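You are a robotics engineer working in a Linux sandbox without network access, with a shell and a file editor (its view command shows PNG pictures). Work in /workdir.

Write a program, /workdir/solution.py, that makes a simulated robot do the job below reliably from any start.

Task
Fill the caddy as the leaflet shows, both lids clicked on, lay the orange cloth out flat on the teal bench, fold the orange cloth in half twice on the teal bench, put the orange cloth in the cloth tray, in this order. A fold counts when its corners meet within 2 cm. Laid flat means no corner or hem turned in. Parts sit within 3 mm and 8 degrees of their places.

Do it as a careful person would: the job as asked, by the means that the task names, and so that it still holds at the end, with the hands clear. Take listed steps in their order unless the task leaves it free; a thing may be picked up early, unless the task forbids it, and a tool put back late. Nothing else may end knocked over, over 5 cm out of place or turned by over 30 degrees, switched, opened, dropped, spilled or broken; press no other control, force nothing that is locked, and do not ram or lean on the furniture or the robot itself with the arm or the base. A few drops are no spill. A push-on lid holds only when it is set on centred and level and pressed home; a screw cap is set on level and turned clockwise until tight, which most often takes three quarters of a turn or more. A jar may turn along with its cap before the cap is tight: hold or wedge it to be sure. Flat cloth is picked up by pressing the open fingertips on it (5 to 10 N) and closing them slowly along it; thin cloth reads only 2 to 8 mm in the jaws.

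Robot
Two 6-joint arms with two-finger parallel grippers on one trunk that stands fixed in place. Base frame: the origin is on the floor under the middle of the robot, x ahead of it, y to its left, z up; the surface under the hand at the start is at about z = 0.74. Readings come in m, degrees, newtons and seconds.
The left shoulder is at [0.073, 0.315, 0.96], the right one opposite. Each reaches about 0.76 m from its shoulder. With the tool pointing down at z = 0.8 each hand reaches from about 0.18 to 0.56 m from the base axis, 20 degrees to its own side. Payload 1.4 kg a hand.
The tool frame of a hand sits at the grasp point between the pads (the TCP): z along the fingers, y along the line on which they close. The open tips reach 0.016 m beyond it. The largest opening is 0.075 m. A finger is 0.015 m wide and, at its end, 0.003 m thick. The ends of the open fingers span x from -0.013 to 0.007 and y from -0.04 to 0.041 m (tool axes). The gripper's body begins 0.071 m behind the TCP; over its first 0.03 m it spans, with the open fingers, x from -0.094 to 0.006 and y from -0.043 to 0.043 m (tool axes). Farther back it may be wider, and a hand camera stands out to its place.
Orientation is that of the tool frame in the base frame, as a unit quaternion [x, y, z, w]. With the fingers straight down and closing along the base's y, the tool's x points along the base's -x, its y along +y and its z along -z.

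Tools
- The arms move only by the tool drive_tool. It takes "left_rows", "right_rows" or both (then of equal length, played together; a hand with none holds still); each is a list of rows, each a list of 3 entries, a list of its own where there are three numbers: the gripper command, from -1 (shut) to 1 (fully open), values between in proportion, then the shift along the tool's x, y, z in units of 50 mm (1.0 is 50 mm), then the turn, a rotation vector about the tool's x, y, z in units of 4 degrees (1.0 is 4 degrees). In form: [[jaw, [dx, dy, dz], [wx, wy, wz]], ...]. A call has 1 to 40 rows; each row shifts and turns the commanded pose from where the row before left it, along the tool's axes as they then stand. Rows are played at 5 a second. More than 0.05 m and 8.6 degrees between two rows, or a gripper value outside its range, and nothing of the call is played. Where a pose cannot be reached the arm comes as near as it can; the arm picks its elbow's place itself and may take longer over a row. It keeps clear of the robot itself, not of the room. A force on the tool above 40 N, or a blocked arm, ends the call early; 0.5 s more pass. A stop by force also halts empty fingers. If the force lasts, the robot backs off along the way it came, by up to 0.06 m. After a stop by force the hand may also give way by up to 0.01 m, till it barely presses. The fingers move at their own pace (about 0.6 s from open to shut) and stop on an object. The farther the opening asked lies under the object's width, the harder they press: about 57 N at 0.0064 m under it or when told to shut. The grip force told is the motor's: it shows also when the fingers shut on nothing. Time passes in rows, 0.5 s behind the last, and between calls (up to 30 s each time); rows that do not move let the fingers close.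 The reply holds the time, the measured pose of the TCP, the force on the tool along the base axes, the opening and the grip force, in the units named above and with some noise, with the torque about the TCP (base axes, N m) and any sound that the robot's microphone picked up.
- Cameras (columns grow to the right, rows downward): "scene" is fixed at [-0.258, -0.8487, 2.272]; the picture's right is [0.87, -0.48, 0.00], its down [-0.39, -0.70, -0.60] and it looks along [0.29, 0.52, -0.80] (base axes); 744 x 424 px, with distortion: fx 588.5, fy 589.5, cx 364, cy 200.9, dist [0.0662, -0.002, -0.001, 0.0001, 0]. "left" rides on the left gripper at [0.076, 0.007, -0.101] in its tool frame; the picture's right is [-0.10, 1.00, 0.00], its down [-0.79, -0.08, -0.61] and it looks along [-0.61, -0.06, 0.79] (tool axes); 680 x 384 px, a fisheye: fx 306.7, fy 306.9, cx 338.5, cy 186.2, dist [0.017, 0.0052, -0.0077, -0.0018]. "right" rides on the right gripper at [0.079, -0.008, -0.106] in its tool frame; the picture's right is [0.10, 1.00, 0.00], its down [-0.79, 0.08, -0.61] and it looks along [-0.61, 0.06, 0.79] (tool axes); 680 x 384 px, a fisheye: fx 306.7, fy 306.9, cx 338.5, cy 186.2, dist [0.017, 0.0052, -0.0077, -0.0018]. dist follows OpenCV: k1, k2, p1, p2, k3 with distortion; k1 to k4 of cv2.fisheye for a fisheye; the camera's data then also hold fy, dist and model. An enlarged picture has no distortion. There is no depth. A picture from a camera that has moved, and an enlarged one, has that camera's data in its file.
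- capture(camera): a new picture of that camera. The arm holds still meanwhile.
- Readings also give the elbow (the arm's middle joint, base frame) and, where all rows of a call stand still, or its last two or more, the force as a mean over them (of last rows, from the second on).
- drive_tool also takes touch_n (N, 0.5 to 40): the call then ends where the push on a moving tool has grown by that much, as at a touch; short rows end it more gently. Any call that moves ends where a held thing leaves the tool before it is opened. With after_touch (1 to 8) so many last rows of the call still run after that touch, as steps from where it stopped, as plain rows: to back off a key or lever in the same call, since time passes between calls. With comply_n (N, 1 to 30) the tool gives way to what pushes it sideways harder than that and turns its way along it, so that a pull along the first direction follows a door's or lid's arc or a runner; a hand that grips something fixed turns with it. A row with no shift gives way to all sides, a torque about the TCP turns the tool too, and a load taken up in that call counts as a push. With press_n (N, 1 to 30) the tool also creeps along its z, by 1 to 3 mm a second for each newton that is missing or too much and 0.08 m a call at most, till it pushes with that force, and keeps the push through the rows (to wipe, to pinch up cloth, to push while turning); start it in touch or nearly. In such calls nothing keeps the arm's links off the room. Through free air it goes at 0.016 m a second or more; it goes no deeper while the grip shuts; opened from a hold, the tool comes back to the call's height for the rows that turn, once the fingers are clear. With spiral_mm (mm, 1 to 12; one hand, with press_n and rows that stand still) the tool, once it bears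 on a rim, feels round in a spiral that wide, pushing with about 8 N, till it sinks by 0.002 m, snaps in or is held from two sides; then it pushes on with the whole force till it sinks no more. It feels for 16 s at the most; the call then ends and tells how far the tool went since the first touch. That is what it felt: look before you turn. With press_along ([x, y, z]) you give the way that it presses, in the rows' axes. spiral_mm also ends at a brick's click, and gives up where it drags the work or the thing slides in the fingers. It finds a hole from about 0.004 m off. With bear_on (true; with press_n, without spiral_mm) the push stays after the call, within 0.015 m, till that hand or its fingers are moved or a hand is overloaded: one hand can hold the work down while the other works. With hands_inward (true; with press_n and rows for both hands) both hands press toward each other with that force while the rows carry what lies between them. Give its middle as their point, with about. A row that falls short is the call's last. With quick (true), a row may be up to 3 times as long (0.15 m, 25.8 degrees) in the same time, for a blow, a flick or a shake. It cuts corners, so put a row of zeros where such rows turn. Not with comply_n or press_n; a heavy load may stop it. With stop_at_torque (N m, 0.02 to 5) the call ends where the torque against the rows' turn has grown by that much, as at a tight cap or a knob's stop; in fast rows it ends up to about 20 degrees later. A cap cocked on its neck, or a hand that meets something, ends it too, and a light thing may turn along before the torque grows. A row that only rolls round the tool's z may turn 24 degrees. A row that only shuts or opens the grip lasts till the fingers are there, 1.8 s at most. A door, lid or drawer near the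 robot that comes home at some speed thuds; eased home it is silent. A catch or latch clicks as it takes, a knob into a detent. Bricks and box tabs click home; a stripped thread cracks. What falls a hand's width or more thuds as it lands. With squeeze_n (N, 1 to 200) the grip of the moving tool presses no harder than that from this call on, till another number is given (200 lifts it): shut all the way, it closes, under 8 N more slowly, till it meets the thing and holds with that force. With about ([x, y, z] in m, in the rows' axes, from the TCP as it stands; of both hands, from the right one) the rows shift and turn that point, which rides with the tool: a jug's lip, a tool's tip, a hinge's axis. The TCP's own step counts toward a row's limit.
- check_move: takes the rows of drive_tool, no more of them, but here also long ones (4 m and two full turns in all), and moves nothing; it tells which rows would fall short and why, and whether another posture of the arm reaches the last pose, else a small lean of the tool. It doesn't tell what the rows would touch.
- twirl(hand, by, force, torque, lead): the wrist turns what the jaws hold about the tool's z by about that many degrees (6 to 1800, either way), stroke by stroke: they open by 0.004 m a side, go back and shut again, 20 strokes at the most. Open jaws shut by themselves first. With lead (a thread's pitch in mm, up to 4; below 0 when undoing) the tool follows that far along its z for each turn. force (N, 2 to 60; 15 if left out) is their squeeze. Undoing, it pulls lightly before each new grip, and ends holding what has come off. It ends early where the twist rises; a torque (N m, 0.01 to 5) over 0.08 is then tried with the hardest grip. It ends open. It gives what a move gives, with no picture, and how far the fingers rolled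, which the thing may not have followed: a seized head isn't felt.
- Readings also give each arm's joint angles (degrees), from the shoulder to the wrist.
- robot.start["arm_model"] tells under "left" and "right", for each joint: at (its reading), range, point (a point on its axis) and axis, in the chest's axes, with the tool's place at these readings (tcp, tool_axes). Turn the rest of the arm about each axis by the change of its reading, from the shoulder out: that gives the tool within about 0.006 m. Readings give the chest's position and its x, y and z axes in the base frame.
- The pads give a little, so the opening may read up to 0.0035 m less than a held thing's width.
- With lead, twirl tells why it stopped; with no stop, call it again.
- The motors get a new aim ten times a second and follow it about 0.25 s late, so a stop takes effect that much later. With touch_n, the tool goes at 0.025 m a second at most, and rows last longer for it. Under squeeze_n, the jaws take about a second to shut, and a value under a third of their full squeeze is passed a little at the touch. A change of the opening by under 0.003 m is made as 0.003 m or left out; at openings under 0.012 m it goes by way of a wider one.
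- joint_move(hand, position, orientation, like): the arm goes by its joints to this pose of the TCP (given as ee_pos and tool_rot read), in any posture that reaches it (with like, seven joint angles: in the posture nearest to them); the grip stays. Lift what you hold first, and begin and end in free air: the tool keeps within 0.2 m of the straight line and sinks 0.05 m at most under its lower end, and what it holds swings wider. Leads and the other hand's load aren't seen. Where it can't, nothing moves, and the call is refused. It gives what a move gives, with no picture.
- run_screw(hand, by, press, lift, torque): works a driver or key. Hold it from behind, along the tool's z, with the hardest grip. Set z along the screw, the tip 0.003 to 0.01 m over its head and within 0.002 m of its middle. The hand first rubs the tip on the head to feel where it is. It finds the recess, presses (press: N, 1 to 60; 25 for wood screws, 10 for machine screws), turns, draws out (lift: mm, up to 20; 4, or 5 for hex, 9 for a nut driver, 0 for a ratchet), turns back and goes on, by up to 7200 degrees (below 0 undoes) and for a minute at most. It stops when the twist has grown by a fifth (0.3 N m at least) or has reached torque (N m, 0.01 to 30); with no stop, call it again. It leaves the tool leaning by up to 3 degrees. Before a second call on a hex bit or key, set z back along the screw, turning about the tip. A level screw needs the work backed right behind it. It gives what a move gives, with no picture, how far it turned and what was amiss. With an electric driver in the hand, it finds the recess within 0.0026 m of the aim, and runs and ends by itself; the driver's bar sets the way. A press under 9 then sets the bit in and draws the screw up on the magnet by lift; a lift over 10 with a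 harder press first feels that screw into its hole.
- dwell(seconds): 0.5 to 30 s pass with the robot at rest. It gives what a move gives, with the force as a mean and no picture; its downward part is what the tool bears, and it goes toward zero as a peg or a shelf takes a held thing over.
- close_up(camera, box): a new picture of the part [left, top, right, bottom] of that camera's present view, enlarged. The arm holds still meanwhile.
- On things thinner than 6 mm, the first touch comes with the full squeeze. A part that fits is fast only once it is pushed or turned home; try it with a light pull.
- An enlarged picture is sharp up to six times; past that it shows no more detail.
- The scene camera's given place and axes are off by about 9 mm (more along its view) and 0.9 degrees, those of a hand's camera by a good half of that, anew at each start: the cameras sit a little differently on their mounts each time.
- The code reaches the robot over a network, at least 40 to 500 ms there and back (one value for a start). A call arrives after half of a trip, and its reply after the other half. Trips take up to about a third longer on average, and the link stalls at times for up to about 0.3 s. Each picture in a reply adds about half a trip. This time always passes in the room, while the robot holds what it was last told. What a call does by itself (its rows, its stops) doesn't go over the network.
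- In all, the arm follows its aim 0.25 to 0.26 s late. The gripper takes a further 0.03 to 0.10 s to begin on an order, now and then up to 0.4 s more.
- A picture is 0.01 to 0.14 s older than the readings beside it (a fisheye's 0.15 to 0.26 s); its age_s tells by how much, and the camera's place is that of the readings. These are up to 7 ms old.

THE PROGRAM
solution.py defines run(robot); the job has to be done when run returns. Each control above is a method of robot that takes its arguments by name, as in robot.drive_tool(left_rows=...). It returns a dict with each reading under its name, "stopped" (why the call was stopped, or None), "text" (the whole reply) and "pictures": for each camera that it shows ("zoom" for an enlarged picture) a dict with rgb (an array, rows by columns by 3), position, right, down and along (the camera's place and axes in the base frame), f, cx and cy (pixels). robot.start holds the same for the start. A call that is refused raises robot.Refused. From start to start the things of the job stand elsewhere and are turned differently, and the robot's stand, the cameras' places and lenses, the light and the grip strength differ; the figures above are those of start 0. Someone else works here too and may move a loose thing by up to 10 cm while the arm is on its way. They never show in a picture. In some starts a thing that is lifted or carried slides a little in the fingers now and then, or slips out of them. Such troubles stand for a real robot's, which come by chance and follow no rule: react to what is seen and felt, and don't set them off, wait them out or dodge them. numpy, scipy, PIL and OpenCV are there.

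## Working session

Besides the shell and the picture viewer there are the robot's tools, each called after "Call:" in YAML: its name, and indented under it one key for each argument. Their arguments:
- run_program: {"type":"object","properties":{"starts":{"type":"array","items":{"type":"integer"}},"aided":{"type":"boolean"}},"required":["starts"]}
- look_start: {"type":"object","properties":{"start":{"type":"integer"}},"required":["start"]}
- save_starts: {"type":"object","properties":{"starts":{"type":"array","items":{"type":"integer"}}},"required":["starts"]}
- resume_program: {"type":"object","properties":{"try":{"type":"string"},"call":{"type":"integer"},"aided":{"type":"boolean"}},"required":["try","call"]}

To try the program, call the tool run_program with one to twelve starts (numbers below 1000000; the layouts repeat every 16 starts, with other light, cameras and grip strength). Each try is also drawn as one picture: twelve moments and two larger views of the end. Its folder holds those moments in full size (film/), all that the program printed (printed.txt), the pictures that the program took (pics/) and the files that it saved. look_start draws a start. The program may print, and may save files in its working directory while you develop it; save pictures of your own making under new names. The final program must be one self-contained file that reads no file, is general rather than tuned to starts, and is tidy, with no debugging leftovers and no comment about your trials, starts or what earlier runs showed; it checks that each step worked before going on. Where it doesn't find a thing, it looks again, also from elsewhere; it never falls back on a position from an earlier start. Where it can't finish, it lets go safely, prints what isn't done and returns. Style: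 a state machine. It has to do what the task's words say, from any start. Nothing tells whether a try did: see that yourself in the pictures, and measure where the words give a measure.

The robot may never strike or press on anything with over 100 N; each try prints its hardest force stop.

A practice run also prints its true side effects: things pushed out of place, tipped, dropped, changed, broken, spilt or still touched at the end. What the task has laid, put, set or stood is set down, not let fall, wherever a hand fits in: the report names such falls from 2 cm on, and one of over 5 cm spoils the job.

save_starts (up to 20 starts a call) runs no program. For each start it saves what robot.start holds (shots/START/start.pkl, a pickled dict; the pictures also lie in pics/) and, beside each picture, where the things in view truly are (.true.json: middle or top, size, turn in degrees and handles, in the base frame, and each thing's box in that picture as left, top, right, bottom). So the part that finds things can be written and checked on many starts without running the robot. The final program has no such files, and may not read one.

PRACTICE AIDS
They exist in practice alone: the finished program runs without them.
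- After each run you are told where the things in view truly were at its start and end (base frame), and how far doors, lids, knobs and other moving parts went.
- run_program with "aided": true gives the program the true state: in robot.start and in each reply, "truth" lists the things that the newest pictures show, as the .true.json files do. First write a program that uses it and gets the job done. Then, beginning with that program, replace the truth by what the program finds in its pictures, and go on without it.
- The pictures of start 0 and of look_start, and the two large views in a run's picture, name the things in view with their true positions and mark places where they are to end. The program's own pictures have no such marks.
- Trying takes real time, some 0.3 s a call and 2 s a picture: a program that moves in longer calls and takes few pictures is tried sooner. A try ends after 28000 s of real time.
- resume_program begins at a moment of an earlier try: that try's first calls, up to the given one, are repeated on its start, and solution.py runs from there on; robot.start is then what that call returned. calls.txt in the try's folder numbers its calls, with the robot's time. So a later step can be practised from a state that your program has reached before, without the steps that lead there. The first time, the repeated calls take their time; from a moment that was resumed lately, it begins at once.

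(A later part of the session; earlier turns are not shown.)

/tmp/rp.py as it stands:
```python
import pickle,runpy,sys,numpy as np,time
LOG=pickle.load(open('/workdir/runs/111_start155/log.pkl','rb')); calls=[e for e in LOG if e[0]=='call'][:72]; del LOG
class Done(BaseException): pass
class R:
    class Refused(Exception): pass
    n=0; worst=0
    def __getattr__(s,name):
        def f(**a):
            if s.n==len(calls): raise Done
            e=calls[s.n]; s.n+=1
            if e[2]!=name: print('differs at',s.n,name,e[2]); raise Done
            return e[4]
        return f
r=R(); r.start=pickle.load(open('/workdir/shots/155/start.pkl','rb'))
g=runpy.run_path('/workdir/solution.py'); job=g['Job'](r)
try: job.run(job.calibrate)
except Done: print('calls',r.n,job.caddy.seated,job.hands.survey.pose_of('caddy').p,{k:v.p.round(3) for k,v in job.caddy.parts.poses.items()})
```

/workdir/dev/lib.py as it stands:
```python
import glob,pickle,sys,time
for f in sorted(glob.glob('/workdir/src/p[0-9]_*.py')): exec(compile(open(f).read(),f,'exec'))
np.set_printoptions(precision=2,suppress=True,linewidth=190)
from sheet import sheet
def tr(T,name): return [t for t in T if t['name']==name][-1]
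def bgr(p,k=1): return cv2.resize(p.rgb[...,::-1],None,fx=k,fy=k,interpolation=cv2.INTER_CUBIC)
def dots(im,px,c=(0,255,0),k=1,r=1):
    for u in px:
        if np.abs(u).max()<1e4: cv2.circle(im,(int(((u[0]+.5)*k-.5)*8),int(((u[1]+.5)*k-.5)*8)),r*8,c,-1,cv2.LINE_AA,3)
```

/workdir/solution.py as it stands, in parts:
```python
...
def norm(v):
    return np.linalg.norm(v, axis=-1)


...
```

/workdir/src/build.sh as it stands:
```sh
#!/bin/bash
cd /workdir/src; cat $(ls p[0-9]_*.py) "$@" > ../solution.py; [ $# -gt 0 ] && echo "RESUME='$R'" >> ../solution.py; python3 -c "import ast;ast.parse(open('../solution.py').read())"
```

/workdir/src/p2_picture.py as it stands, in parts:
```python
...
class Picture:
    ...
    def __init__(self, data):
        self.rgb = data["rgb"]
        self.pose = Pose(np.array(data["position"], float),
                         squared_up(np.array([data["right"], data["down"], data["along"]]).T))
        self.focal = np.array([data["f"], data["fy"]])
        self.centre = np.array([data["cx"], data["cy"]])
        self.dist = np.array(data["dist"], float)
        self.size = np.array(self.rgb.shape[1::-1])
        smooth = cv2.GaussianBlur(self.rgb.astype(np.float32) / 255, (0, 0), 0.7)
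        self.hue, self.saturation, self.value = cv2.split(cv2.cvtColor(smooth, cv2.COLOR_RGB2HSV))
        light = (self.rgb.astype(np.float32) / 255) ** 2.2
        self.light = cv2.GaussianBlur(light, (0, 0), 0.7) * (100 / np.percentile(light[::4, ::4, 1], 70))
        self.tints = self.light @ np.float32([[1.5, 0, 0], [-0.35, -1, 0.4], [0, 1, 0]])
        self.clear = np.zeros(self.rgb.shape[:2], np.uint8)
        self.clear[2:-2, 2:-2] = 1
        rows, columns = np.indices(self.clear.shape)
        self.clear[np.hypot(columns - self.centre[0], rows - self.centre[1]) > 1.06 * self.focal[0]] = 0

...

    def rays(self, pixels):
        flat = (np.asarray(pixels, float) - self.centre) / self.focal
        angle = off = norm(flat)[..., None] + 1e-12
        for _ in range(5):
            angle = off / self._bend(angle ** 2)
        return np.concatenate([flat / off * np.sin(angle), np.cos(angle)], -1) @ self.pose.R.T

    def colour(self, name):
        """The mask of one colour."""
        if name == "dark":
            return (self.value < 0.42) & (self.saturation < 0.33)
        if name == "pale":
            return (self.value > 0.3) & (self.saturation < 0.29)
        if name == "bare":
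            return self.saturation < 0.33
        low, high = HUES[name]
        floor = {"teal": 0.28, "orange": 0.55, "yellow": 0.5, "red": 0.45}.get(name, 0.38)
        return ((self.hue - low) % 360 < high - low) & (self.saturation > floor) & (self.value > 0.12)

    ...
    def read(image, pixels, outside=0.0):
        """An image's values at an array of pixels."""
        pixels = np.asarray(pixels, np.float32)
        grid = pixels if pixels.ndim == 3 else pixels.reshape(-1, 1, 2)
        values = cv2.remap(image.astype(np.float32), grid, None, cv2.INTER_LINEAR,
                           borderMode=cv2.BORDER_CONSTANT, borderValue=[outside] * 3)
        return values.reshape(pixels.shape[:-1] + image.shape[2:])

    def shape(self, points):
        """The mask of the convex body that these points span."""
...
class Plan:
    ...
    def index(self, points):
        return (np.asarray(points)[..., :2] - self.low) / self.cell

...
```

```bash
cd /workdir/src; python3 - <<'E'
s=open('p2_picture.py').read()
a=s.index("    def rays("); b=s.index("    def colour(")
s=s[:a]+s[b:]
s=s.replace("        self.size = np.array(self.rgb.shape[1::-1])\n","")
open('p2_picture.py','w').write(s)
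E
R= ./build.sh; cd ..; cp solution.py sol_112.py; grep -n "\.rays\|\.size" solution.py; python3 - <<'E'
import ast,re
src=open('/workdir/solution.py').read(); t=ast.parse(src)
attrs={n.attr for n in ast.walk(t) if isinstance(n,ast.Attribute) and isinstance(n.ctx,ast.Load)}|{n.id for n in ast.walk(t) if isinstance(n,ast.Name) and isinstance(n.ctx,ast.Load)}
print([n.name for n in ast.walk(t) if isinstance(n,ast.FunctionDef) and n.name not in attrs and n.name!='__init__'],{n.attr for n in ast.walk(t) if isinstance(n,ast.Attribute) and isinstance(n.ctx,ast.Store)}-attrs)
E
cd /tmp; python3 rp.py | cut -c1-80; tail -4 /workdir/solution.py
```

```text
[] set()
calls 72 ['dispenser'] [0.53405396 0.30472543 0.74      ] {'blower': array([0.35

def run(robot):
    job = Job(robot)
    job.run(job.calibrate)
```

Call:
run_program:
  starts: [256,257,258,259,261,263,264,265,267,269,270,271]
  aided: false

```text
start 256: the program ran to its end; ended at 943 s after 469 calls; force stops 0; side effects: none; picture: runs/113_start256/film.png
truly, at the start (base frame, m): blue pump dispenser middle [0.301, 0.291, 0.777], turned 115.0 degrees; white swab tube middle [0.367, 0.352, 0.779], turned 116.0 degrees; yellow cleaner dropper middle [0.385, 0.423, 0.785], turned -160.0 degrees; red dust blower middle [0.371, 0.285, 0.79], turned 88.0 degrees; steel dispenser lid middle [0.235, 0.328, 0.747], turned -95.0 degrees; green tube lid middle [0.36, 0.19, 0.747], turned -172.0 degrees; orange cloth middle [0.378, -0.047, 0.756], its own corners [[0.403, -0.012, 0.741], [0.451, -0.062, 0.741], [0.28, -0.117, 0.741], [0.263, 0.033, 0.743]], 31% lying open; teal bench top [0.49, 0.1, 0.74], turned -90.0 degrees; cloth tray top [0.385, -0.3, 0.744], turned -90.0 degrees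; cleaning caddy middle [0.485, 0.36, 0.753], turned -90.0 degrees; cloth tray middle [0.385, -0.3, 0.752], turned -90.0 degrees; leaflet middle [0.657, 0.419, 0.873], turned -84.0 degrees
truly, at the end (base frame, m): blue pump dispenser middle [0.489, 0.425, 0.782], turned 94.0 degrees; white swab tube middle [0.489, 0.377, 0.784], turned -5.0 degrees; yellow cleaner dropper middle [0.489, 0.337, 0.79], turned 130.0 degrees; red dust blower middle [0.488, 0.292, 0.795], turned 43.0 degrees; steel dispenser lid middle [0.489, 0.425, 0.821], turned 164.0 degrees; green tube lid middle [0.489, 0.377, 0.825], turned 158.0 degrees; orange cloth middle [0.381, -0.309, 0.747], its own corners [[0.46, -0.236, 0.745], [0.457, -0.237, 0.746], [0.452, -0.232, 0.745], [0.446, -0.237, 0.761]], 26% lying open; teal bench top [0.49, 0.1, 0.74], turned -90.0 degrees; cloth tray top [0.385, -0.3, 0.744], turned -90.0 degrees; cloth tray middle [0.385, -0.3, 0.752], turned -90.0 degrees; cleaning caddy middle [0.485, 0.36, 0.753], turned -90.0 degrees; leaflet middle [0.657, 0.419, 0.873], turned -84.0 degrees
take_packet: not all layers are in the fingers
The job is done.

start 257: the program ran to its end; ended at 1161 s after 480 calls; force stops 0; side effects: none; picture: runs/113_start257/film.png
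truly, at the start (base frame, m): blue pump dispenser middle [0.416, 0.452, 0.777], turned 177.0 degrees; white swab tube middle [0.296, 0.358, 0.779], turned -49.0 degrees; yellow cleaner dropper middle [0.304, 0.156, 0.785], turned 48.0 degrees; red dust blower middle [0.551, 0.014, 0.79], turned 11.0 degrees; steel dispenser lid middle [0.439, 0.17, 0.747], turned -7.0 degrees; green tube lid middle [0.417, 0.09, 0.747], turned 67.0 degrees; orange cloth middle [0.488, -0.067, 0.758], its own corners [[0.516, -0.044, 0.741], [0.54, -0.117, 0.741], [0.363, -0.075, 0.741], [0.423, 0.065, 0.742]], 31% lying open; teal bench top [0.54, 0.0, 0.74], turned -90.0 degrees; cloth tray top [0.435, -0.4, 0.744], turned -90.0 degrees; cleaning caddy middle [0.535, 0.26, 0.753], turned -90.0 degrees; cloth tray middle [0.435, -0.4, 0.752], turned -90.0 degrees
truly, at the end (base frame, m): blue pump dispenser middle [0.538, 0.325, 0.782], turned 127.0 degrees; white swab tube middle [0.54, 0.276, 0.784], turned -119.0 degrees; yellow cleaner dropper middle [0.538, 0.236, 0.79], turned 28.0 degrees; red dust blower middle [0.54, 0.191, 0.795], turned -38.0 degrees; steel dispenser lid middle [0.538, 0.325, 0.821], turned -14.0 degrees; green tube lid middle [0.54, 0.276, 0.825], turned 81.0 degrees; orange cloth middle [0.43, -0.408, 0.747], its own corners [[0.493, -0.321, 0.745], [0.489, -0.319, 0.745], [0.492, -0.318, 0.749], [0.497, -0.332, 0.752]], 26% lying open; teal bench top [0.54, 0.0, 0.74], turned -90.0 degrees; cloth tray top [0.435, -0.4, 0.744], turned -90.0 degrees; cloth tray middle [0.435, -0.4, 0.752], turned -90.0 degrees; cleaning caddy middle [0.535, 0.26, 0.753], turned -90.0 degrees
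The job is done.

start 258: the program ran to its end; ended at 1716 s after 799 calls; force stops 0; side effects: none; picture: runs/113_start258/film.png
truly, at the start (base frame, m): blue pump dispenser middle [0.413, 0.322, 0.777], turned -68.0 degrees; white swab tube middle [0.389, 0.248, 0.779], turned -22.0 degrees; yellow cleaner dropper middle [0.452, 0.469, 0.785], turned -152.0 degrees; red dust blower middle [0.48, 0.157, 0.79], turned -32.0 degrees; steel dispenser lid middle [0.352, 0.42, 0.747], turned -159.0 degrees; green tube lid middle [0.309, 0.345, 0.747], turned 142.0 degrees; orange cloth middle [0.433, -0.058, 0.758], its own corners [[0.456, -0.034, 0.741], [0.484, -0.102, 0.741], [0.317, -0.062, 0.741], [0.383, 0.083, 0.742]], 31% lying open; teal bench top [0.54, 0.05, 0.74], turned -90.0 degrees; cloth tray top [0.435, -0.35, 0.744], turned -90.0 degrees; cloth tray middle [0.435, -0.35, 0.752], turned -90.0 degrees; cleaning caddy middle [0.535, 0.31, 0.753], turned -90.0 degrees
truly, at the end (base frame, m): blue pump dispenser middle [0.538, 0.374, 0.782], turned -97.0 degrees; white swab tube middle [0.539, 0.326, 0.784], turned -61.0 degrees; yellow cleaner dropper middle [0.539, 0.286, 0.79], turned 128.0 degrees; red dust blower middle [0.54, 0.242, 0.795], turned -67.0 degrees; steel dispenser lid middle [0.538, 0.374, 0.821], turned 151.0 degrees; green tube lid middle [0.539, 0.326, 0.825], turned 62.0 degrees; orange cloth middle [0.447, -0.36, 0.748], its own corners [[0.523, -0.3, 0.758], [0.52, -0.289, 0.756], [0.515, -0.286, 0.757], [0.504, -0.326, 0.757]], 26% lying open; teal bench top [0.54, 0.05, 0.74], turned -90.0 degrees; cloth tray top [0.435, -0.35, 0.744], turned -90.0 degrees; cloth tray middle [0.435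, -0.35, 0.752], turned -90.0 degrees; cleaning caddy middle [0.535, 0.31, 0.753], turned -90.0 degrees
take_packet: not all layers are in the fingers
take_packet: not all layers are in the fingers
The cloth's corners do not meet.
spread_cloth: the cloth is not in the fingers
The job is done.

start 259: the program ran to its end; ended at 985 s after 495 calls; force stops 0; side effects: none; picture: runs/113_start259/film.png
truly, at the start (base frame, m): blue pump dispenser middle [0.459, 0.192, 0.777], turned -39.0 degrees; white swab tube middle [0.457, 0.419, 0.779], turned -93.0 degrees; yellow cleaner dropper middle [0.38, 0.205, 0.785], turned 100.0 degrees; red dust blower middle [0.35, 0.496, 0.79], turned -162.0 degrees; steel dispenser lid middle [0.316, 0.15, 0.747], turned -175.0 degrees; green tube lid middle [0.361, 0.384, 0.747], turned -82.0 degrees; orange cloth middle [0.509, 0.019, 0.757], its own corners [[0.547, 0.072, 0.741], [0.597, 0.004, 0.74], [0.432, -0.038, 0.741], [0.386, 0.119, 0.743]], 33% lying open; teal bench top [0.54, 0.1, 0.74], turned -90.0 degrees; cloth tray top [0.435, -0.3, 0.744], turned -90.0 degrees; cleaning caddy middle [0.535, 0.36, 0.753], turned -90.0 degrees; cloth tray middle [0.435, -0.3, 0.752], turned -90.0 degrees
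truly, at the end (base frame, m): blue pump dispenser middle [0.54, 0.425, 0.782], turned -39.0 degrees; white swab tube middle [0.54, 0.376, 0.784], turned -166.0 degrees; yellow cleaner dropper middle [0.54, 0.337, 0.79], turned 65.0 degrees; red dust blower middle [0.538, 0.292, 0.795], turned 113.0 degrees; steel dispenser lid middle [0.54, 0.425, 0.821], turned -148.0 degrees; green tube lid middle [0.54, 0.376, 0.825], turned -143.0 degrees; orange cloth middle [0.429, -0.31, 0.747], its own corners [[0.497, -0.235, 0.745], [0.498, -0.231, 0.754], [0.49, -0.223, 0.755], [0.477, -0.226, 0.753]], 26% lying open; teal bench top [0.54, 0.1, 0.74], turned -90.0 degrees; cloth tray top [0.435, -0.3, 0.744], turned -90.0 degrees; cloth tray middle [0.435, -0.3, 0.752], turned -90.0 degrees; cleaning caddy middle [0.535, 0.36, 0.753], turned -90.0 degrees
take_part: the steel lid is not where it was
take_packet: not all layers are in the fingers
The job is done.

start 261: the program ran to its end; ended at 1567 s after 634 calls; force stops 0; side effects: none; picture: runs/113_start261/film.png
truly, at the start (base frame, m): blue pump dispenser middle [0.544, 0.119, 0.777], turned 45.0 degrees; white swab tube middle [0.347, 0.195, 0.779], turned -102.0 degrees; yellow cleaner dropper middle [0.405, 0.437, 0.785], turned 56.0 degrees; red dust blower middle [0.414, 0.531, 0.79], turned 111.0 degrees; steel dispenser lid middle [0.29, 0.25, 0.747], turned 168.0 degrees; green tube lid middle [0.53, 0.195, 0.747], turned -175.0 degrees; orange cloth middle [0.479, -0.048, 0.754], its own corners [[0.51, -0.014, 0.741], [0.559, -0.058, 0.74], [0.375, -0.083, 0.741], [0.394, 0.066, 0.741]], 35% lying open; teal bench top [0.54, 0.1, 0.74], turned -90.0 degrees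; cloth tray top [0.435, -0.3, 0.744], turned -90.0 degrees; cleaning caddy middle [0.535, 0.36, 0.753], turned -90.0 degrees; cloth tray middle [0.435, -0.3, 0.752], turned -90.0 degrees; leaflet middle [0.705, 0.437, 0.873], turned -84.0 degrees
truly, at the end (base frame, m): blue pump dispenser middle [0.539, 0.425, 0.782], turned 40.0 degrees; white swab tube middle [0.539, 0.376, 0.784], turned -137.0 degrees; yellow cleaner dropper middle [0.539, 0.337, 0.79], turned -15.0 degrees; red dust blower middle [0.538, 0.292, 0.795], turned 31.0 degrees; steel dispenser lid middle [0.539, 0.425, 0.821], turned -172.0 degrees; green tube lid middle [0.539, 0.376, 0.825], turned 151.0 degrees; orange cloth middle [0.433, -0.311, 0.748], its own corners [[0.489, -0.221, 0.748], [0.496, -0.239, 0.752], [0.496, -0.226, 0.745], [0.495, -0.225, 0.749]], 26% lying open; teal bench top [0.54, 0.1, 0.74], turned -90.0 degrees; cloth tray top [0.435, -0.3, 0.744], turned -90.0 degrees; cloth tray middle [0.435, -0.3, 0.752], turned -90.0 degrees; cleaning caddy middle [0.535, 0.36, 0.753], turned -90.0 degrees
spread_cloth: the cloth is not in the fingers
fold_once: the cloth has bunched at the fingers
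fold_once: the cloth has bunched at the fingers
The job is done.

start 263: the program ran to its end; ended at 1623 s after 750 calls; force stops 0; side effects: none; picture: runs/113_start263/film.png
truly, at the start (base frame, m): blue pump dispenser middle [0.286, 0.225, 0.777], turned -29.0 degrees; white swab tube middle [0.463, 0.388, 0.779], turned 82.0 degrees; yellow cleaner dropper middle [0.316, 0.483, 0.785], turned -133.0 degrees; red dust blower middle [0.408, 0.314, 0.79], turned -13.0 degrees; steel dispenser lid middle [0.52, 0.656, 0.747], turned 60.0 degrees; green tube lid middle [0.48, 0.232, 0.747], turned 158.0 degrees; orange cloth middle [0.464, 0.045, 0.755], its own corners [[0.491, 0.09, 0.741], [0.543, 0.033, 0.741], [0.398, -0.021, 0.741], [0.34, 0.099, 0.741]], 34% lying open; teal bench top [0.54, 0.2, 0.74], turned -90.0 degrees; cloth tray top [0.435, -0.2, 0.744], turned -90.0 degrees; cleaning caddy middle [0.535, 0.46, 0.753], turned -90.0 degrees; cloth tray middle [0.435, -0.2, 0.752], turned -90.0 degrees
truly, at the end (base frame, m): blue pump dispenser middle [0.539, 0.524, 0.782], turned 11.0 degrees; white swab tube middle [0.54, 0.476, 0.784], turned 77.0 degrees; yellow cleaner dropper middle [0.54, 0.437, 0.79], turned 122.0 degrees; red dust blower middle [0.54, 0.393, 0.795], turned -73.0 degrees; steel dispenser lid middle [0.539, 0.524, 0.821], turned -1.0 degrees; green tube lid middle [0.54, 0.476, 0.825], turned 123.0 degrees; orange cloth middle [0.417, -0.212, 0.748], its own corners [[0.435, -0.115, 0.745], [0.463, -0.126, 0.747], [0.48, -0.119, 0.752], [0.454, -0.123, 0.745]], 28% lying open; teal bench top [0.54, 0.2, 0.74], turned -90.0 degrees; cloth tray top [0.435, -0.2, 0.744], turned -90.0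 degrees; cloth tray middle [0.435, -0.2, 0.752], turned -90.0 degrees; cleaning caddy middle [0.535, 0.46, 0.753], turned -90.0 degrees
take_part: the steel lid is not where it was
spread_cloth: a move was stopped: stopped in row 1 (left hand): the arm was blocked (arm near the other arm); the commanded pose is now the measured one
take_packet: not all layers are in the fingers
take_packet: not all layers are in the fingers
The job is done.

start 264: the program ran to its end; ended at 922 s after 451 calls; force stops 0; side effects: none; picture: runs/113_start264/film.png
truly, at the start (base frame, m): blue pump dispenser middle [0.388, 0.235, 0.777], turned -68.0 degrees; white swab tube middle [0.254, 0.307, 0.779], turned 134.0 degrees; yellow cleaner dropper middle [0.346, 0.366, 0.785], turned -122.0 degrees; red dust blower middle [0.467, 0.152, 0.79], turned 127.0 degrees; steel dispenser lid middle [0.299, 0.154, 0.747], turned 71.0 degrees; green tube lid middle [0.482, 0.479, 0.747], turned 112.0 degrees; orange cloth middle [0.379, -0.032, 0.758], its own corners [[0.409, -0.001, 0.741], [0.431, -0.084, 0.74], [0.26, -0.059, 0.741], [0.309, 0.101, 0.743]], 31% lying open; teal bench top [0.49, 0.05, 0.74], turned -90.0 degrees; cloth tray top [0.385, -0.35, 0.744], turned -90.0 degrees; cleaning caddy middle [0.485, 0.31, 0.753], turned -90.0 degrees; cloth tray middle [0.385, -0.35, 0.752], turned -90.0 degrees; leaflet middle [0.674, 0.42, 0.873], turned -92.0 degrees
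truly, at the end (base frame, m): blue pump dispenser middle [0.489, 0.375, 0.782], turned -82.0 degrees; white swab tube middle [0.489, 0.326, 0.784], turned 85.0 degrees; yellow cleaner dropper middle [0.489, 0.286, 0.79], turned 174.0 degrees; red dust blower middle [0.49, 0.242, 0.795], turned 102.0 degrees; steel dispenser lid middle [0.489, 0.375, 0.821], turned 77.0 degrees; green tube lid middle [0.489, 0.326, 0.825], turned 49.0 degrees; orange cloth middle [0.392, -0.354, 0.747], its own corners [[0.464, -0.275, 0.749], [0.47, -0.289, 0.751], [0.469, -0.285, 0.751], [0.465, -0.279, 0.749]], 27% lying open; teal bench top [0.49, 0.05, 0.74], turned -90.0 degrees; cloth tray top [0.385, -0.35, 0.744], turned -90.0 degrees; cloth tray middle [0.385, -0.35, 0.752], turned -90.0 degrees; cleaning caddy middle [0.485, 0.31, 0.753], turned -90.0 degrees; leaflet middle [0.674, 0.42, 0.873], turned -92.0 degrees
The job is done.

start 265: the program ran to its end; ended at 935 s after 488 calls; force stops 0; side effects: none; picture: runs/113_start265/film.png
truly, at the start (base frame, m): blue pump dispenser middle [0.419, 0.514, 0.777], turned 38.0 degrees; white swab tube middle [0.364, 0.417, 0.779], turned 110.0 degrees; yellow cleaner dropper middle [0.381, 0.652, 0.785], turned 176.0 degrees; red dust blower middle [0.457, 0.261, 0.79], turned 120.0 degrees; steel dispenser lid middle [0.513, 0.63, 0.747], turned -21.0 degrees; green tube lid middle [0.442, 0.333, 0.747], turned -107.0 degrees; orange cloth middle [0.478, 0.11, 0.759], its own corners [[0.499, 0.149, 0.741], [0.555, 0.091, 0.74], [0.4, 0.015, 0.741], [0.365, 0.199, 0.742]], 30% lying open; teal bench top [0.54, 0.2, 0.74], turned -90.0 degrees; cloth tray top [0.435, -0.2, 0.744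], turned -90.0 degrees; cloth tray middle [0.435, -0.2, 0.752], turned -90.0 degrees
truly, at the end (base frame, m): red dust blower middle [0.54, 0.393, 0.795], turned 65.0 degrees; orange cloth middle [0.414, -0.209, 0.748], its own corners [[0.457, -0.114, 0.747], [0.46, -0.116, 0.749], [0.472, -0.122, 0.746], [0.456, -0.113, 0.746]], 26% lying open; teal bench top [0.54, 0.2, 0.74], turned -90.0 degrees; cloth tray top [0.435, -0.2, 0.744], turned -90.0 degrees; cloth tray middle [0.435, -0.2, 0.752], turned -90.0 degrees; cleaning caddy middle [0.535, 0.46, 0.753], turned -90.0 degrees
take_packet: not all layers are in the fingers
The job is done.

start 267: the program ran to its end; ended at 1029 s after 523 calls; force stops 0; side effects: none; picture: runs/113_start267/film.png
truly, at the start (base frame, m): blue pump dispenser middle [0.545, 0.06, 0.777], turned -75.0 degrees; white swab tube middle [0.31, 0.456, 0.779], turned 114.0 degrees; yellow cleaner dropper middle [0.439, 0.453, 0.785], turned -34.0 degrees; red dust blower middle [0.353, 0.261, 0.79], turned 157.0 degrees; steel dispenser lid middle [0.6, 0.155, 0.747], turned -128.0 degrees; green tube lid middle [0.42, 0.24, 0.747], turned -173.0 degrees; orange cloth middle [0.456, -0.045, 0.758], its own corners [[0.481, -0.027, 0.743], [0.493, -0.098, 0.741], [0.345, -0.031, 0.741], [0.421, 0.104, 0.742]], 32% lying open; teal bench top [0.54, 0.05, 0.74], turned -90.0 degrees; cloth tray top [0.435, -0.35, 0.744], turned -90.0 degrees; cleaning caddy middle [0.535, 0.31, 0.753], turned -90.0 degrees; cloth tray middle [0.435, -0.35, 0.752], turned -90.0 degrees
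truly, at the end (base frame, m): blue pump dispenser middle [0.539, 0.375, 0.782], turned -76.0 degrees; white swab tube middle [0.539, 0.326, 0.784], turned 25.0 degrees; yellow cleaner dropper middle [0.538, 0.286, 0.79], turned -109.0 degrees; red dust blower middle [0.54, 0.242, 0.795], turned 112.0 degrees; steel dispenser lid middle [0.539, 0.375, 0.821], turned -159.0 degrees; green tube lid middle [0.539, 0.326, 0.825], turned 117.0 degrees; orange cloth middle [0.44, -0.353, 0.747], its own corners [[0.52, -0.287, 0.749], [0.502, -0.286, 0.75], [0.521, -0.284, 0.745], [0.516, -0.279, 0.754]], 27% lying open; teal bench top [0.54, 0.05, 0.74], turned -90.0 degrees; cloth tray top [0.435, -0.35, 0.744], turned -90.0 degrees; cloth tray middle [0.435, -0.35, 0.752], turned -90.0 degrees; cleaning caddy middle [0.535, 0.31, 0.753], turned -90.0 degrees
fold_once: the cloth has bunched at the fingers
The job is done.

start 269: the program ran to its end; ended at 1264 s after 641 calls; force stops 0; side effects: none; picture: runs/113_start269/film.png
truly, at the start (base frame, m): blue pump dispenser middle [0.263, 0.338, 0.777], turned -93.0 degrees; white swab tube middle [0.331, 0.197, 0.779], turned 113.0 degrees; yellow cleaner dropper middle [0.427, 0.521, 0.785], turned 60.0 degrees; red dust blower middle [0.327, 0.395, 0.79], turned 13.0 degrees; steel dispenser lid middle [0.269, 0.251, 0.747], turned 61.0 degrees; green tube lid middle [0.214, 0.118, 0.747], turned -151.0 degrees; orange cloth middle [0.417, 0.025, 0.759], its own corners [[0.458, 0.048, 0.741], [0.475, -0.031, 0.741], [0.311, 0.048, 0.741], [0.368, 0.17, 0.742]], 31% lying open; teal bench top [0.44, 0.1, 0.74], turned -90.0 degrees; cloth tray top [0.335, -0.3, 0.744], turned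 -90.0 degrees; cleaning caddy middle [0.435, 0.36, 0.753], turned -90.0 degrees; leaflet middle [0.605, 0.484, 0.873], turned -91.0 degrees; cloth tray middle [0.335, -0.3, 0.752], turned -90.0 degrees
truly, at the end (base frame, m): blue pump dispenser middle [0.438, 0.424, 0.782], turned -173.0 degrees; white swab tube middle [0.439, 0.377, 0.784], turned 78.0 degrees; yellow cleaner dropper middle [0.439, 0.337, 0.79], turned -24.0 degrees; red dust blower middle [0.438, 0.292, 0.795], turned -52.0 degrees; steel dispenser lid middle [0.438, 0.424, 0.821], turned 32.0 degrees; green tube lid middle [0.439, 0.377, 0.825], turned 78.0 degrees; orange cloth middle [0.322, -0.312, 0.747], its own corners [[0.399, -0.24, 0.746], [0.397, -0.237, 0.749], [0.389, -0.233, 0.75], [0.387, -0.233, 0.751]], 27% lying open; teal bench top [0.44, 0.1, 0.74], turned -90.0 degrees; cloth tray top [0.335, -0.3, 0.744], turned -90.0 degrees; cloth tray middle [0.335, -0.3, 0.752], turned -90.0 degrees; cleaning caddy middle [0.435, 0.36, 0.753], turned -90.0 degrees; leaflet middle [0.605, 0.484, 0.873], turned -91.0 degrees
take_part: the steel lid is not where it was
fold_once: the cloth has bunched at the fingers
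take_packet: not all layers are in the fingers
The job is done.

start 270: the program ran to its end; ended at 918 s after 416 calls; force stops 0; side effects: none; picture: runs/113_start270/film.png
truly, at the start (base frame, m): blue pump dispenser middle [0.307, 0.104, 0.777], turned -91.0 degrees; white swab tube middle [0.379, 0.205, 0.779], turned 90.0 degrees; yellow cleaner dropper middle [0.391, 0.309, 0.785], turned -110.0 degrees; red dust blower middle [0.54, 0.205, 0.79], turned -93.0 degrees; steel dispenser lid middle [0.349, 0.377, 0.747], turned 105.0 degrees; green tube lid middle [0.326, 0.322, 0.747], turned 30.0 degrees; orange cloth middle [0.497, -0.021, 0.757], its own corners [[0.519, 0.03, 0.741], [0.576, -0.033, 0.74], [0.404, -0.067, 0.741], [0.369, 0.066, 0.743]], 32% lying open; teal bench top [0.54, 0.1, 0.74], turned -90.0 degrees; cloth tray top [0.435, -0.3, 0.744], turned -90.0 degrees; cloth tray middle [0.435, -0.3, 0.752], turned -90.0 degrees; cleaning caddy middle [0.535, 0.36, 0.753], turned -90.0 degrees
truly, at the end (base frame, m): blue pump dispenser middle [0.539, 0.424, 0.782], turned -76.0 degrees; white swab tube middle [0.54, 0.376, 0.784], turned 50.0 degrees; yellow cleaner dropper middle [0.54, 0.336, 0.79], turned -160.0 degrees; red dust blower middle [0.539, 0.293, 0.795], turned -98.0 degrees; steel dispenser lid middle [0.539, 0.424, 0.821], turned 58.0 degrees; green tube lid middle [0.54, 0.376, 0.825], turned 9.0 degrees; orange cloth middle [0.44, -0.305, 0.747], its own corners [[0.516, -0.245, 0.756], [0.516, -0.235, 0.746], [0.516, -0.235, 0.747], [0.515, -0.227, 0.747]], 27% lying open; teal bench top [0.54, 0.1, 0.74], turned -90.0 degrees; cloth tray top [0.435, -0.3, 0.744], turned -90.0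 degrees; cloth tray middle [0.435, -0.3, 0.752], turned -90.0 degrees; cleaning caddy middle [0.535, 0.36, 0.753], turned -90.0 degrees
The job is done.

start 271: the program ran to its end; ended at 1896 s after 951 calls; force stops 0; side effects: none; picture: runs/113_start271/film.png
truly, at the start (base frame, m): blue pump dispenser middle [0.392, 0.356, 0.777], turned -26.0 degrees; white swab tube middle [0.351, 0.418, 0.779], turned 91.0 degrees; yellow cleaner dropper middle [0.483, 0.571, 0.785], turned 5.0 degrees; red dust blower middle [0.448, 0.204, 0.79], turned -113.0 degrees; steel dispenser lid middle [0.279, 0.338, 0.747], turned -62.0 degrees; green tube lid middle [0.328, 0.493, 0.747], turned 177.0 degrees; orange cloth middle [0.458, -0.008, 0.756], its own corners [[0.499, 0.055, 0.741], [0.535, -0.02, 0.741], [0.359, -0.071, 0.741], [0.341, 0.103, 0.743]], 34% lying open; teal bench top [0.49, 0.1, 0.74], turned -90.0 degrees; cloth tray top [0.385, -0.3, 0.744], turned -90.0 degrees; cleaning caddy middle [0.485, 0.36, 0.753], turned -90.0 degrees; leaflet middle [0.68, 0.434, 0.873], turned -91.0 degrees; cloth tray middle [0.385, -0.3, 0.752], turned -90.0 degrees
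truly, at the end (base frame, m): blue pump dispenser middle [0.488, 0.424, 0.782], turned -56.0 degrees; white swab tube middle [0.489, 0.376, 0.784], turned 6.0 degrees; yellow cleaner dropper middle [0.489, 0.337, 0.79], turned -148.0 degrees; red dust blower middle [0.489, 0.292, 0.795], turned -148.0 degrees; steel dispenser lid middle [0.488, 0.424, 0.821], turned -142.0 degrees; green tube lid middle [0.489, 0.376, 0.825], turned 93.0 degrees; orange cloth middle [0.389, -0.303, 0.747], its own corners [[0.46, -0.227, 0.753], [0.463, -0.233, 0.755], [0.463, -0.232, 0.756], [0.467, -0.227, 0.745]], 27% lying open; teal bench top [0.49, 0.1, 0.74], turned -90.0 degrees; cloth tray top [0.385, -0.3, 0.744], turned -90.0 degrees; cloth tray middle [0.385, -0.3, 0.752], turned -90.0 degrees; cleaning caddy middle [0.485, 0.36, 0.753], turned -90.0 degrees; leaflet middle [0.68, 0.434, 0.873], turned -91.0 degrees
spread_cloth: the cloth is not in the fingers
The job is done.
```

```bash
cd /workdir; cmp solution.py sol_112.py && echo same; cat > dev/fin.py <<'E'
import numpy as np
D={256:[[0.46,-0.236,0.745],[0.457,-0.237,0.746],[0.452,-0.232,0.745],[0.446,-0.237,0.761]],
257:[[0.493,-0.321,0.745],[0.489,-0.319,0.745],[0.492,-0.318,0.749],[0.497,-0.332,0.752]],
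258:[[0.523,-0.3,0.758],[0.52,-0.289,0.756],[0.515,-0.286,0.757],[0.504,-0.326,0.757]],
259:[[0.497,-0.235,0.745],[0.498,-0.231,0.754],[0.49,-0.223,0.755],[0.477,-0.226,0.753]],
261:[[0.489,-0.221,0.748],[0.496,-0.239,0.752],[0.496,-0.226,0.745],[0.495,-0.225,0.749]],
263:[[0.435,-0.115,0.745],[0.463,-0.126,0.747],[0.48,-0.119,0.752],[0.454,-0.123,0.745]],
264:[[0.464,-0.275,0.749],[0.47,-0.289,0.751],[0.469,-0.285,0.751],[0.465,-0.279,0.749]],
265:[[0.457,-0.114,0.747],[0.46,-0.116,0.749],[0.472,-0.122,0.746],[0.456,-0.113,0.746]],
267:[[0.52,-0.287,0.749],[0.502,-0.286,0.75],[0.521,-0.284,0.745],[0.516,-0.279,0.754]],
269:[[0.399,-0.24,0.746],[0.397,-0.237,0.749],[0.389,-0.233,0.75],[0.387,-0.233,0.751]],
270:[[0.516,-0.245,0.756],[0.516,-0.235,0.746],[0.516,-0.235,0.747],[0.515,-0.227,0.747]],
271:[[0.46,-0.227,0.753],[0.463,-0.233,0.755],[0.463,-0.232,0.756],[0.467,-0.227,0.745]]}
for k,c in D.items():
    c=np.array(c)*1e3; d=c[:,None]-c[None]; print(k,'3d %.1f xy %.1f'%(np.linalg.norm(d,axis=-1).max(),np.linalg.norm(d[...,:2],axis=-1).max()),(c-c.mean(0)*[1,1,0]-[0,0,740]).round().astype(int).tolist())
E
python3 dev/fin.py; ls runs/113_start263 runs/113_start263/pics | head -14; ls runs/113_start263/pics | tail -5; tail -4 runs/113_start263/calls.txt | cut -c1-250; cat dev/mkfl.py | head -20
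```

```text
same
256 3d 21.3 xy 14.0 [[6, 0, 5], [3, -2, 6], [-2, 4, 5], [-8, -2, 21]]
257 3d 16.8 xy 15.3 [[0, 2, 5], [-4, 4, 5], [-1, 4, 9], [4, -10, 12]]
258 3d 41.5 xy 41.5 [[8, 0, 18], [4, 11, 16], [0, 14, 17], [-12, -26, 17]]
259 3d 23.3 xy 21.9 [[6, -6, 5], [8, -2, 14], [0, 6, 15], [-14, 3, 13]]
261 3d 19.7 xy 19.3 [[-5, 7, 8], [2, -11, 12], [2, 2, 5], [1, 3, 9]]
263 3d 45.7 xy 45.2 [[-23, 6, 5], [5, -5, 7], [22, 2, 12], [-4, -2, 5]]
264 3d 15.4 xy 15.2 [[-3, 7, 9], [3, -7, 11], [2, -3, 11], [-2, 3, 9]]
265 3d 18.4 xy 18.4 [[-4, 2, 7], [-1, 0, 9], [11, -6, 6], [-5, 3, 6]]
267 3d 19.7 xy 19.1 [[5, -3, 9], [-13, -2, 10], [6, 0, 5], [1, 5, 14]]
269 3d 14.8 xy 13.9 [[6, -4, 6], [4, -1, 9], [-4, 3, 10], [-6, 3, 11]]
270 3d 20.1 xy 18.0 [[0, -10, 16], [0, 0, 6], [0, 0, 7], [-1, 8, 7]]
271 3d 12.7 xy 7.2 [[-3, 3, 13], [0, -3, 15], [0, -2, 16], [4, 3, 5]]
runs/113_start263:
calls.txt
film
film.png
pics
printed.txt
solution.py

runs/113_start263/pics:
000_left.json
000_left.png
000_right.json
000_right.png
000_scene.json
806_left.png
809_right.json
809_right.png
811_right.json
811_right.png
744 1615.4 s drive_tool
745 1615.7 s capture
746 1618.3 s drive_tool
747 1623.0 s drive_tool
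from lib import *
import re,types
def pic(calls,e):
    r=calls[e[1]][4]; p=Picture(list(r['pictures'].values())[0]); p.pose=Pose(*e[3]); p.tool=Pose(*e[4]); p.opening=e[5]; p.hand=e[2]
    for pts in finger_points(p.opening,.002):
        for part in (pts[:18],pts[9:]): p.hide(to_world(p.tool,part))
    p.hide(to_world(p.tool, block([-0.1, -0.06, -0.13], [0.007, 0.06, -0.061], 6)))
    return p
if __name__=='__main__':
  d=sys.argv[1]; run,s=d.split('/')[-1].split('_start'); out=[]
  LOG=pickle.load(open(d+'/log.pkl','rb')); calls={e[1]:e for e in LOG if e[0]=='call'}; looks={e[1]:e for e in LOG if e[0]=='look'}
  for e in LOG:
    if e[0]=='say' and e[1].startswith('  flaps'):
        w=e[1].split(); n=int(w[2]); p=pic(calls,looks[n]); tip=on_bench(stance_of(p.tool).tip); c=np.array(eval(e[1][e[1].index('[['):]))/1e3+tip
        outward=90 if w[1]=='l' else -90
        for side in (-90,90):
            near=tip+towards(outward+side)*.138+towards(outward)*.014
            o=on_bench(Cloth._outline(Plan(near[:2]-.075,near[:2]+.075,.001),[p])); k=c[np.argmin(norm(c-near))]
            out.append((f'{s}:{n}{w[1]}{side//90:+d}',o-tip,k-tip,outward,side))
  pickle.dump(out,open(f'/workdir/dev/fl_{run}_{s}.pkl','wb')); print(s,len(out))
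```

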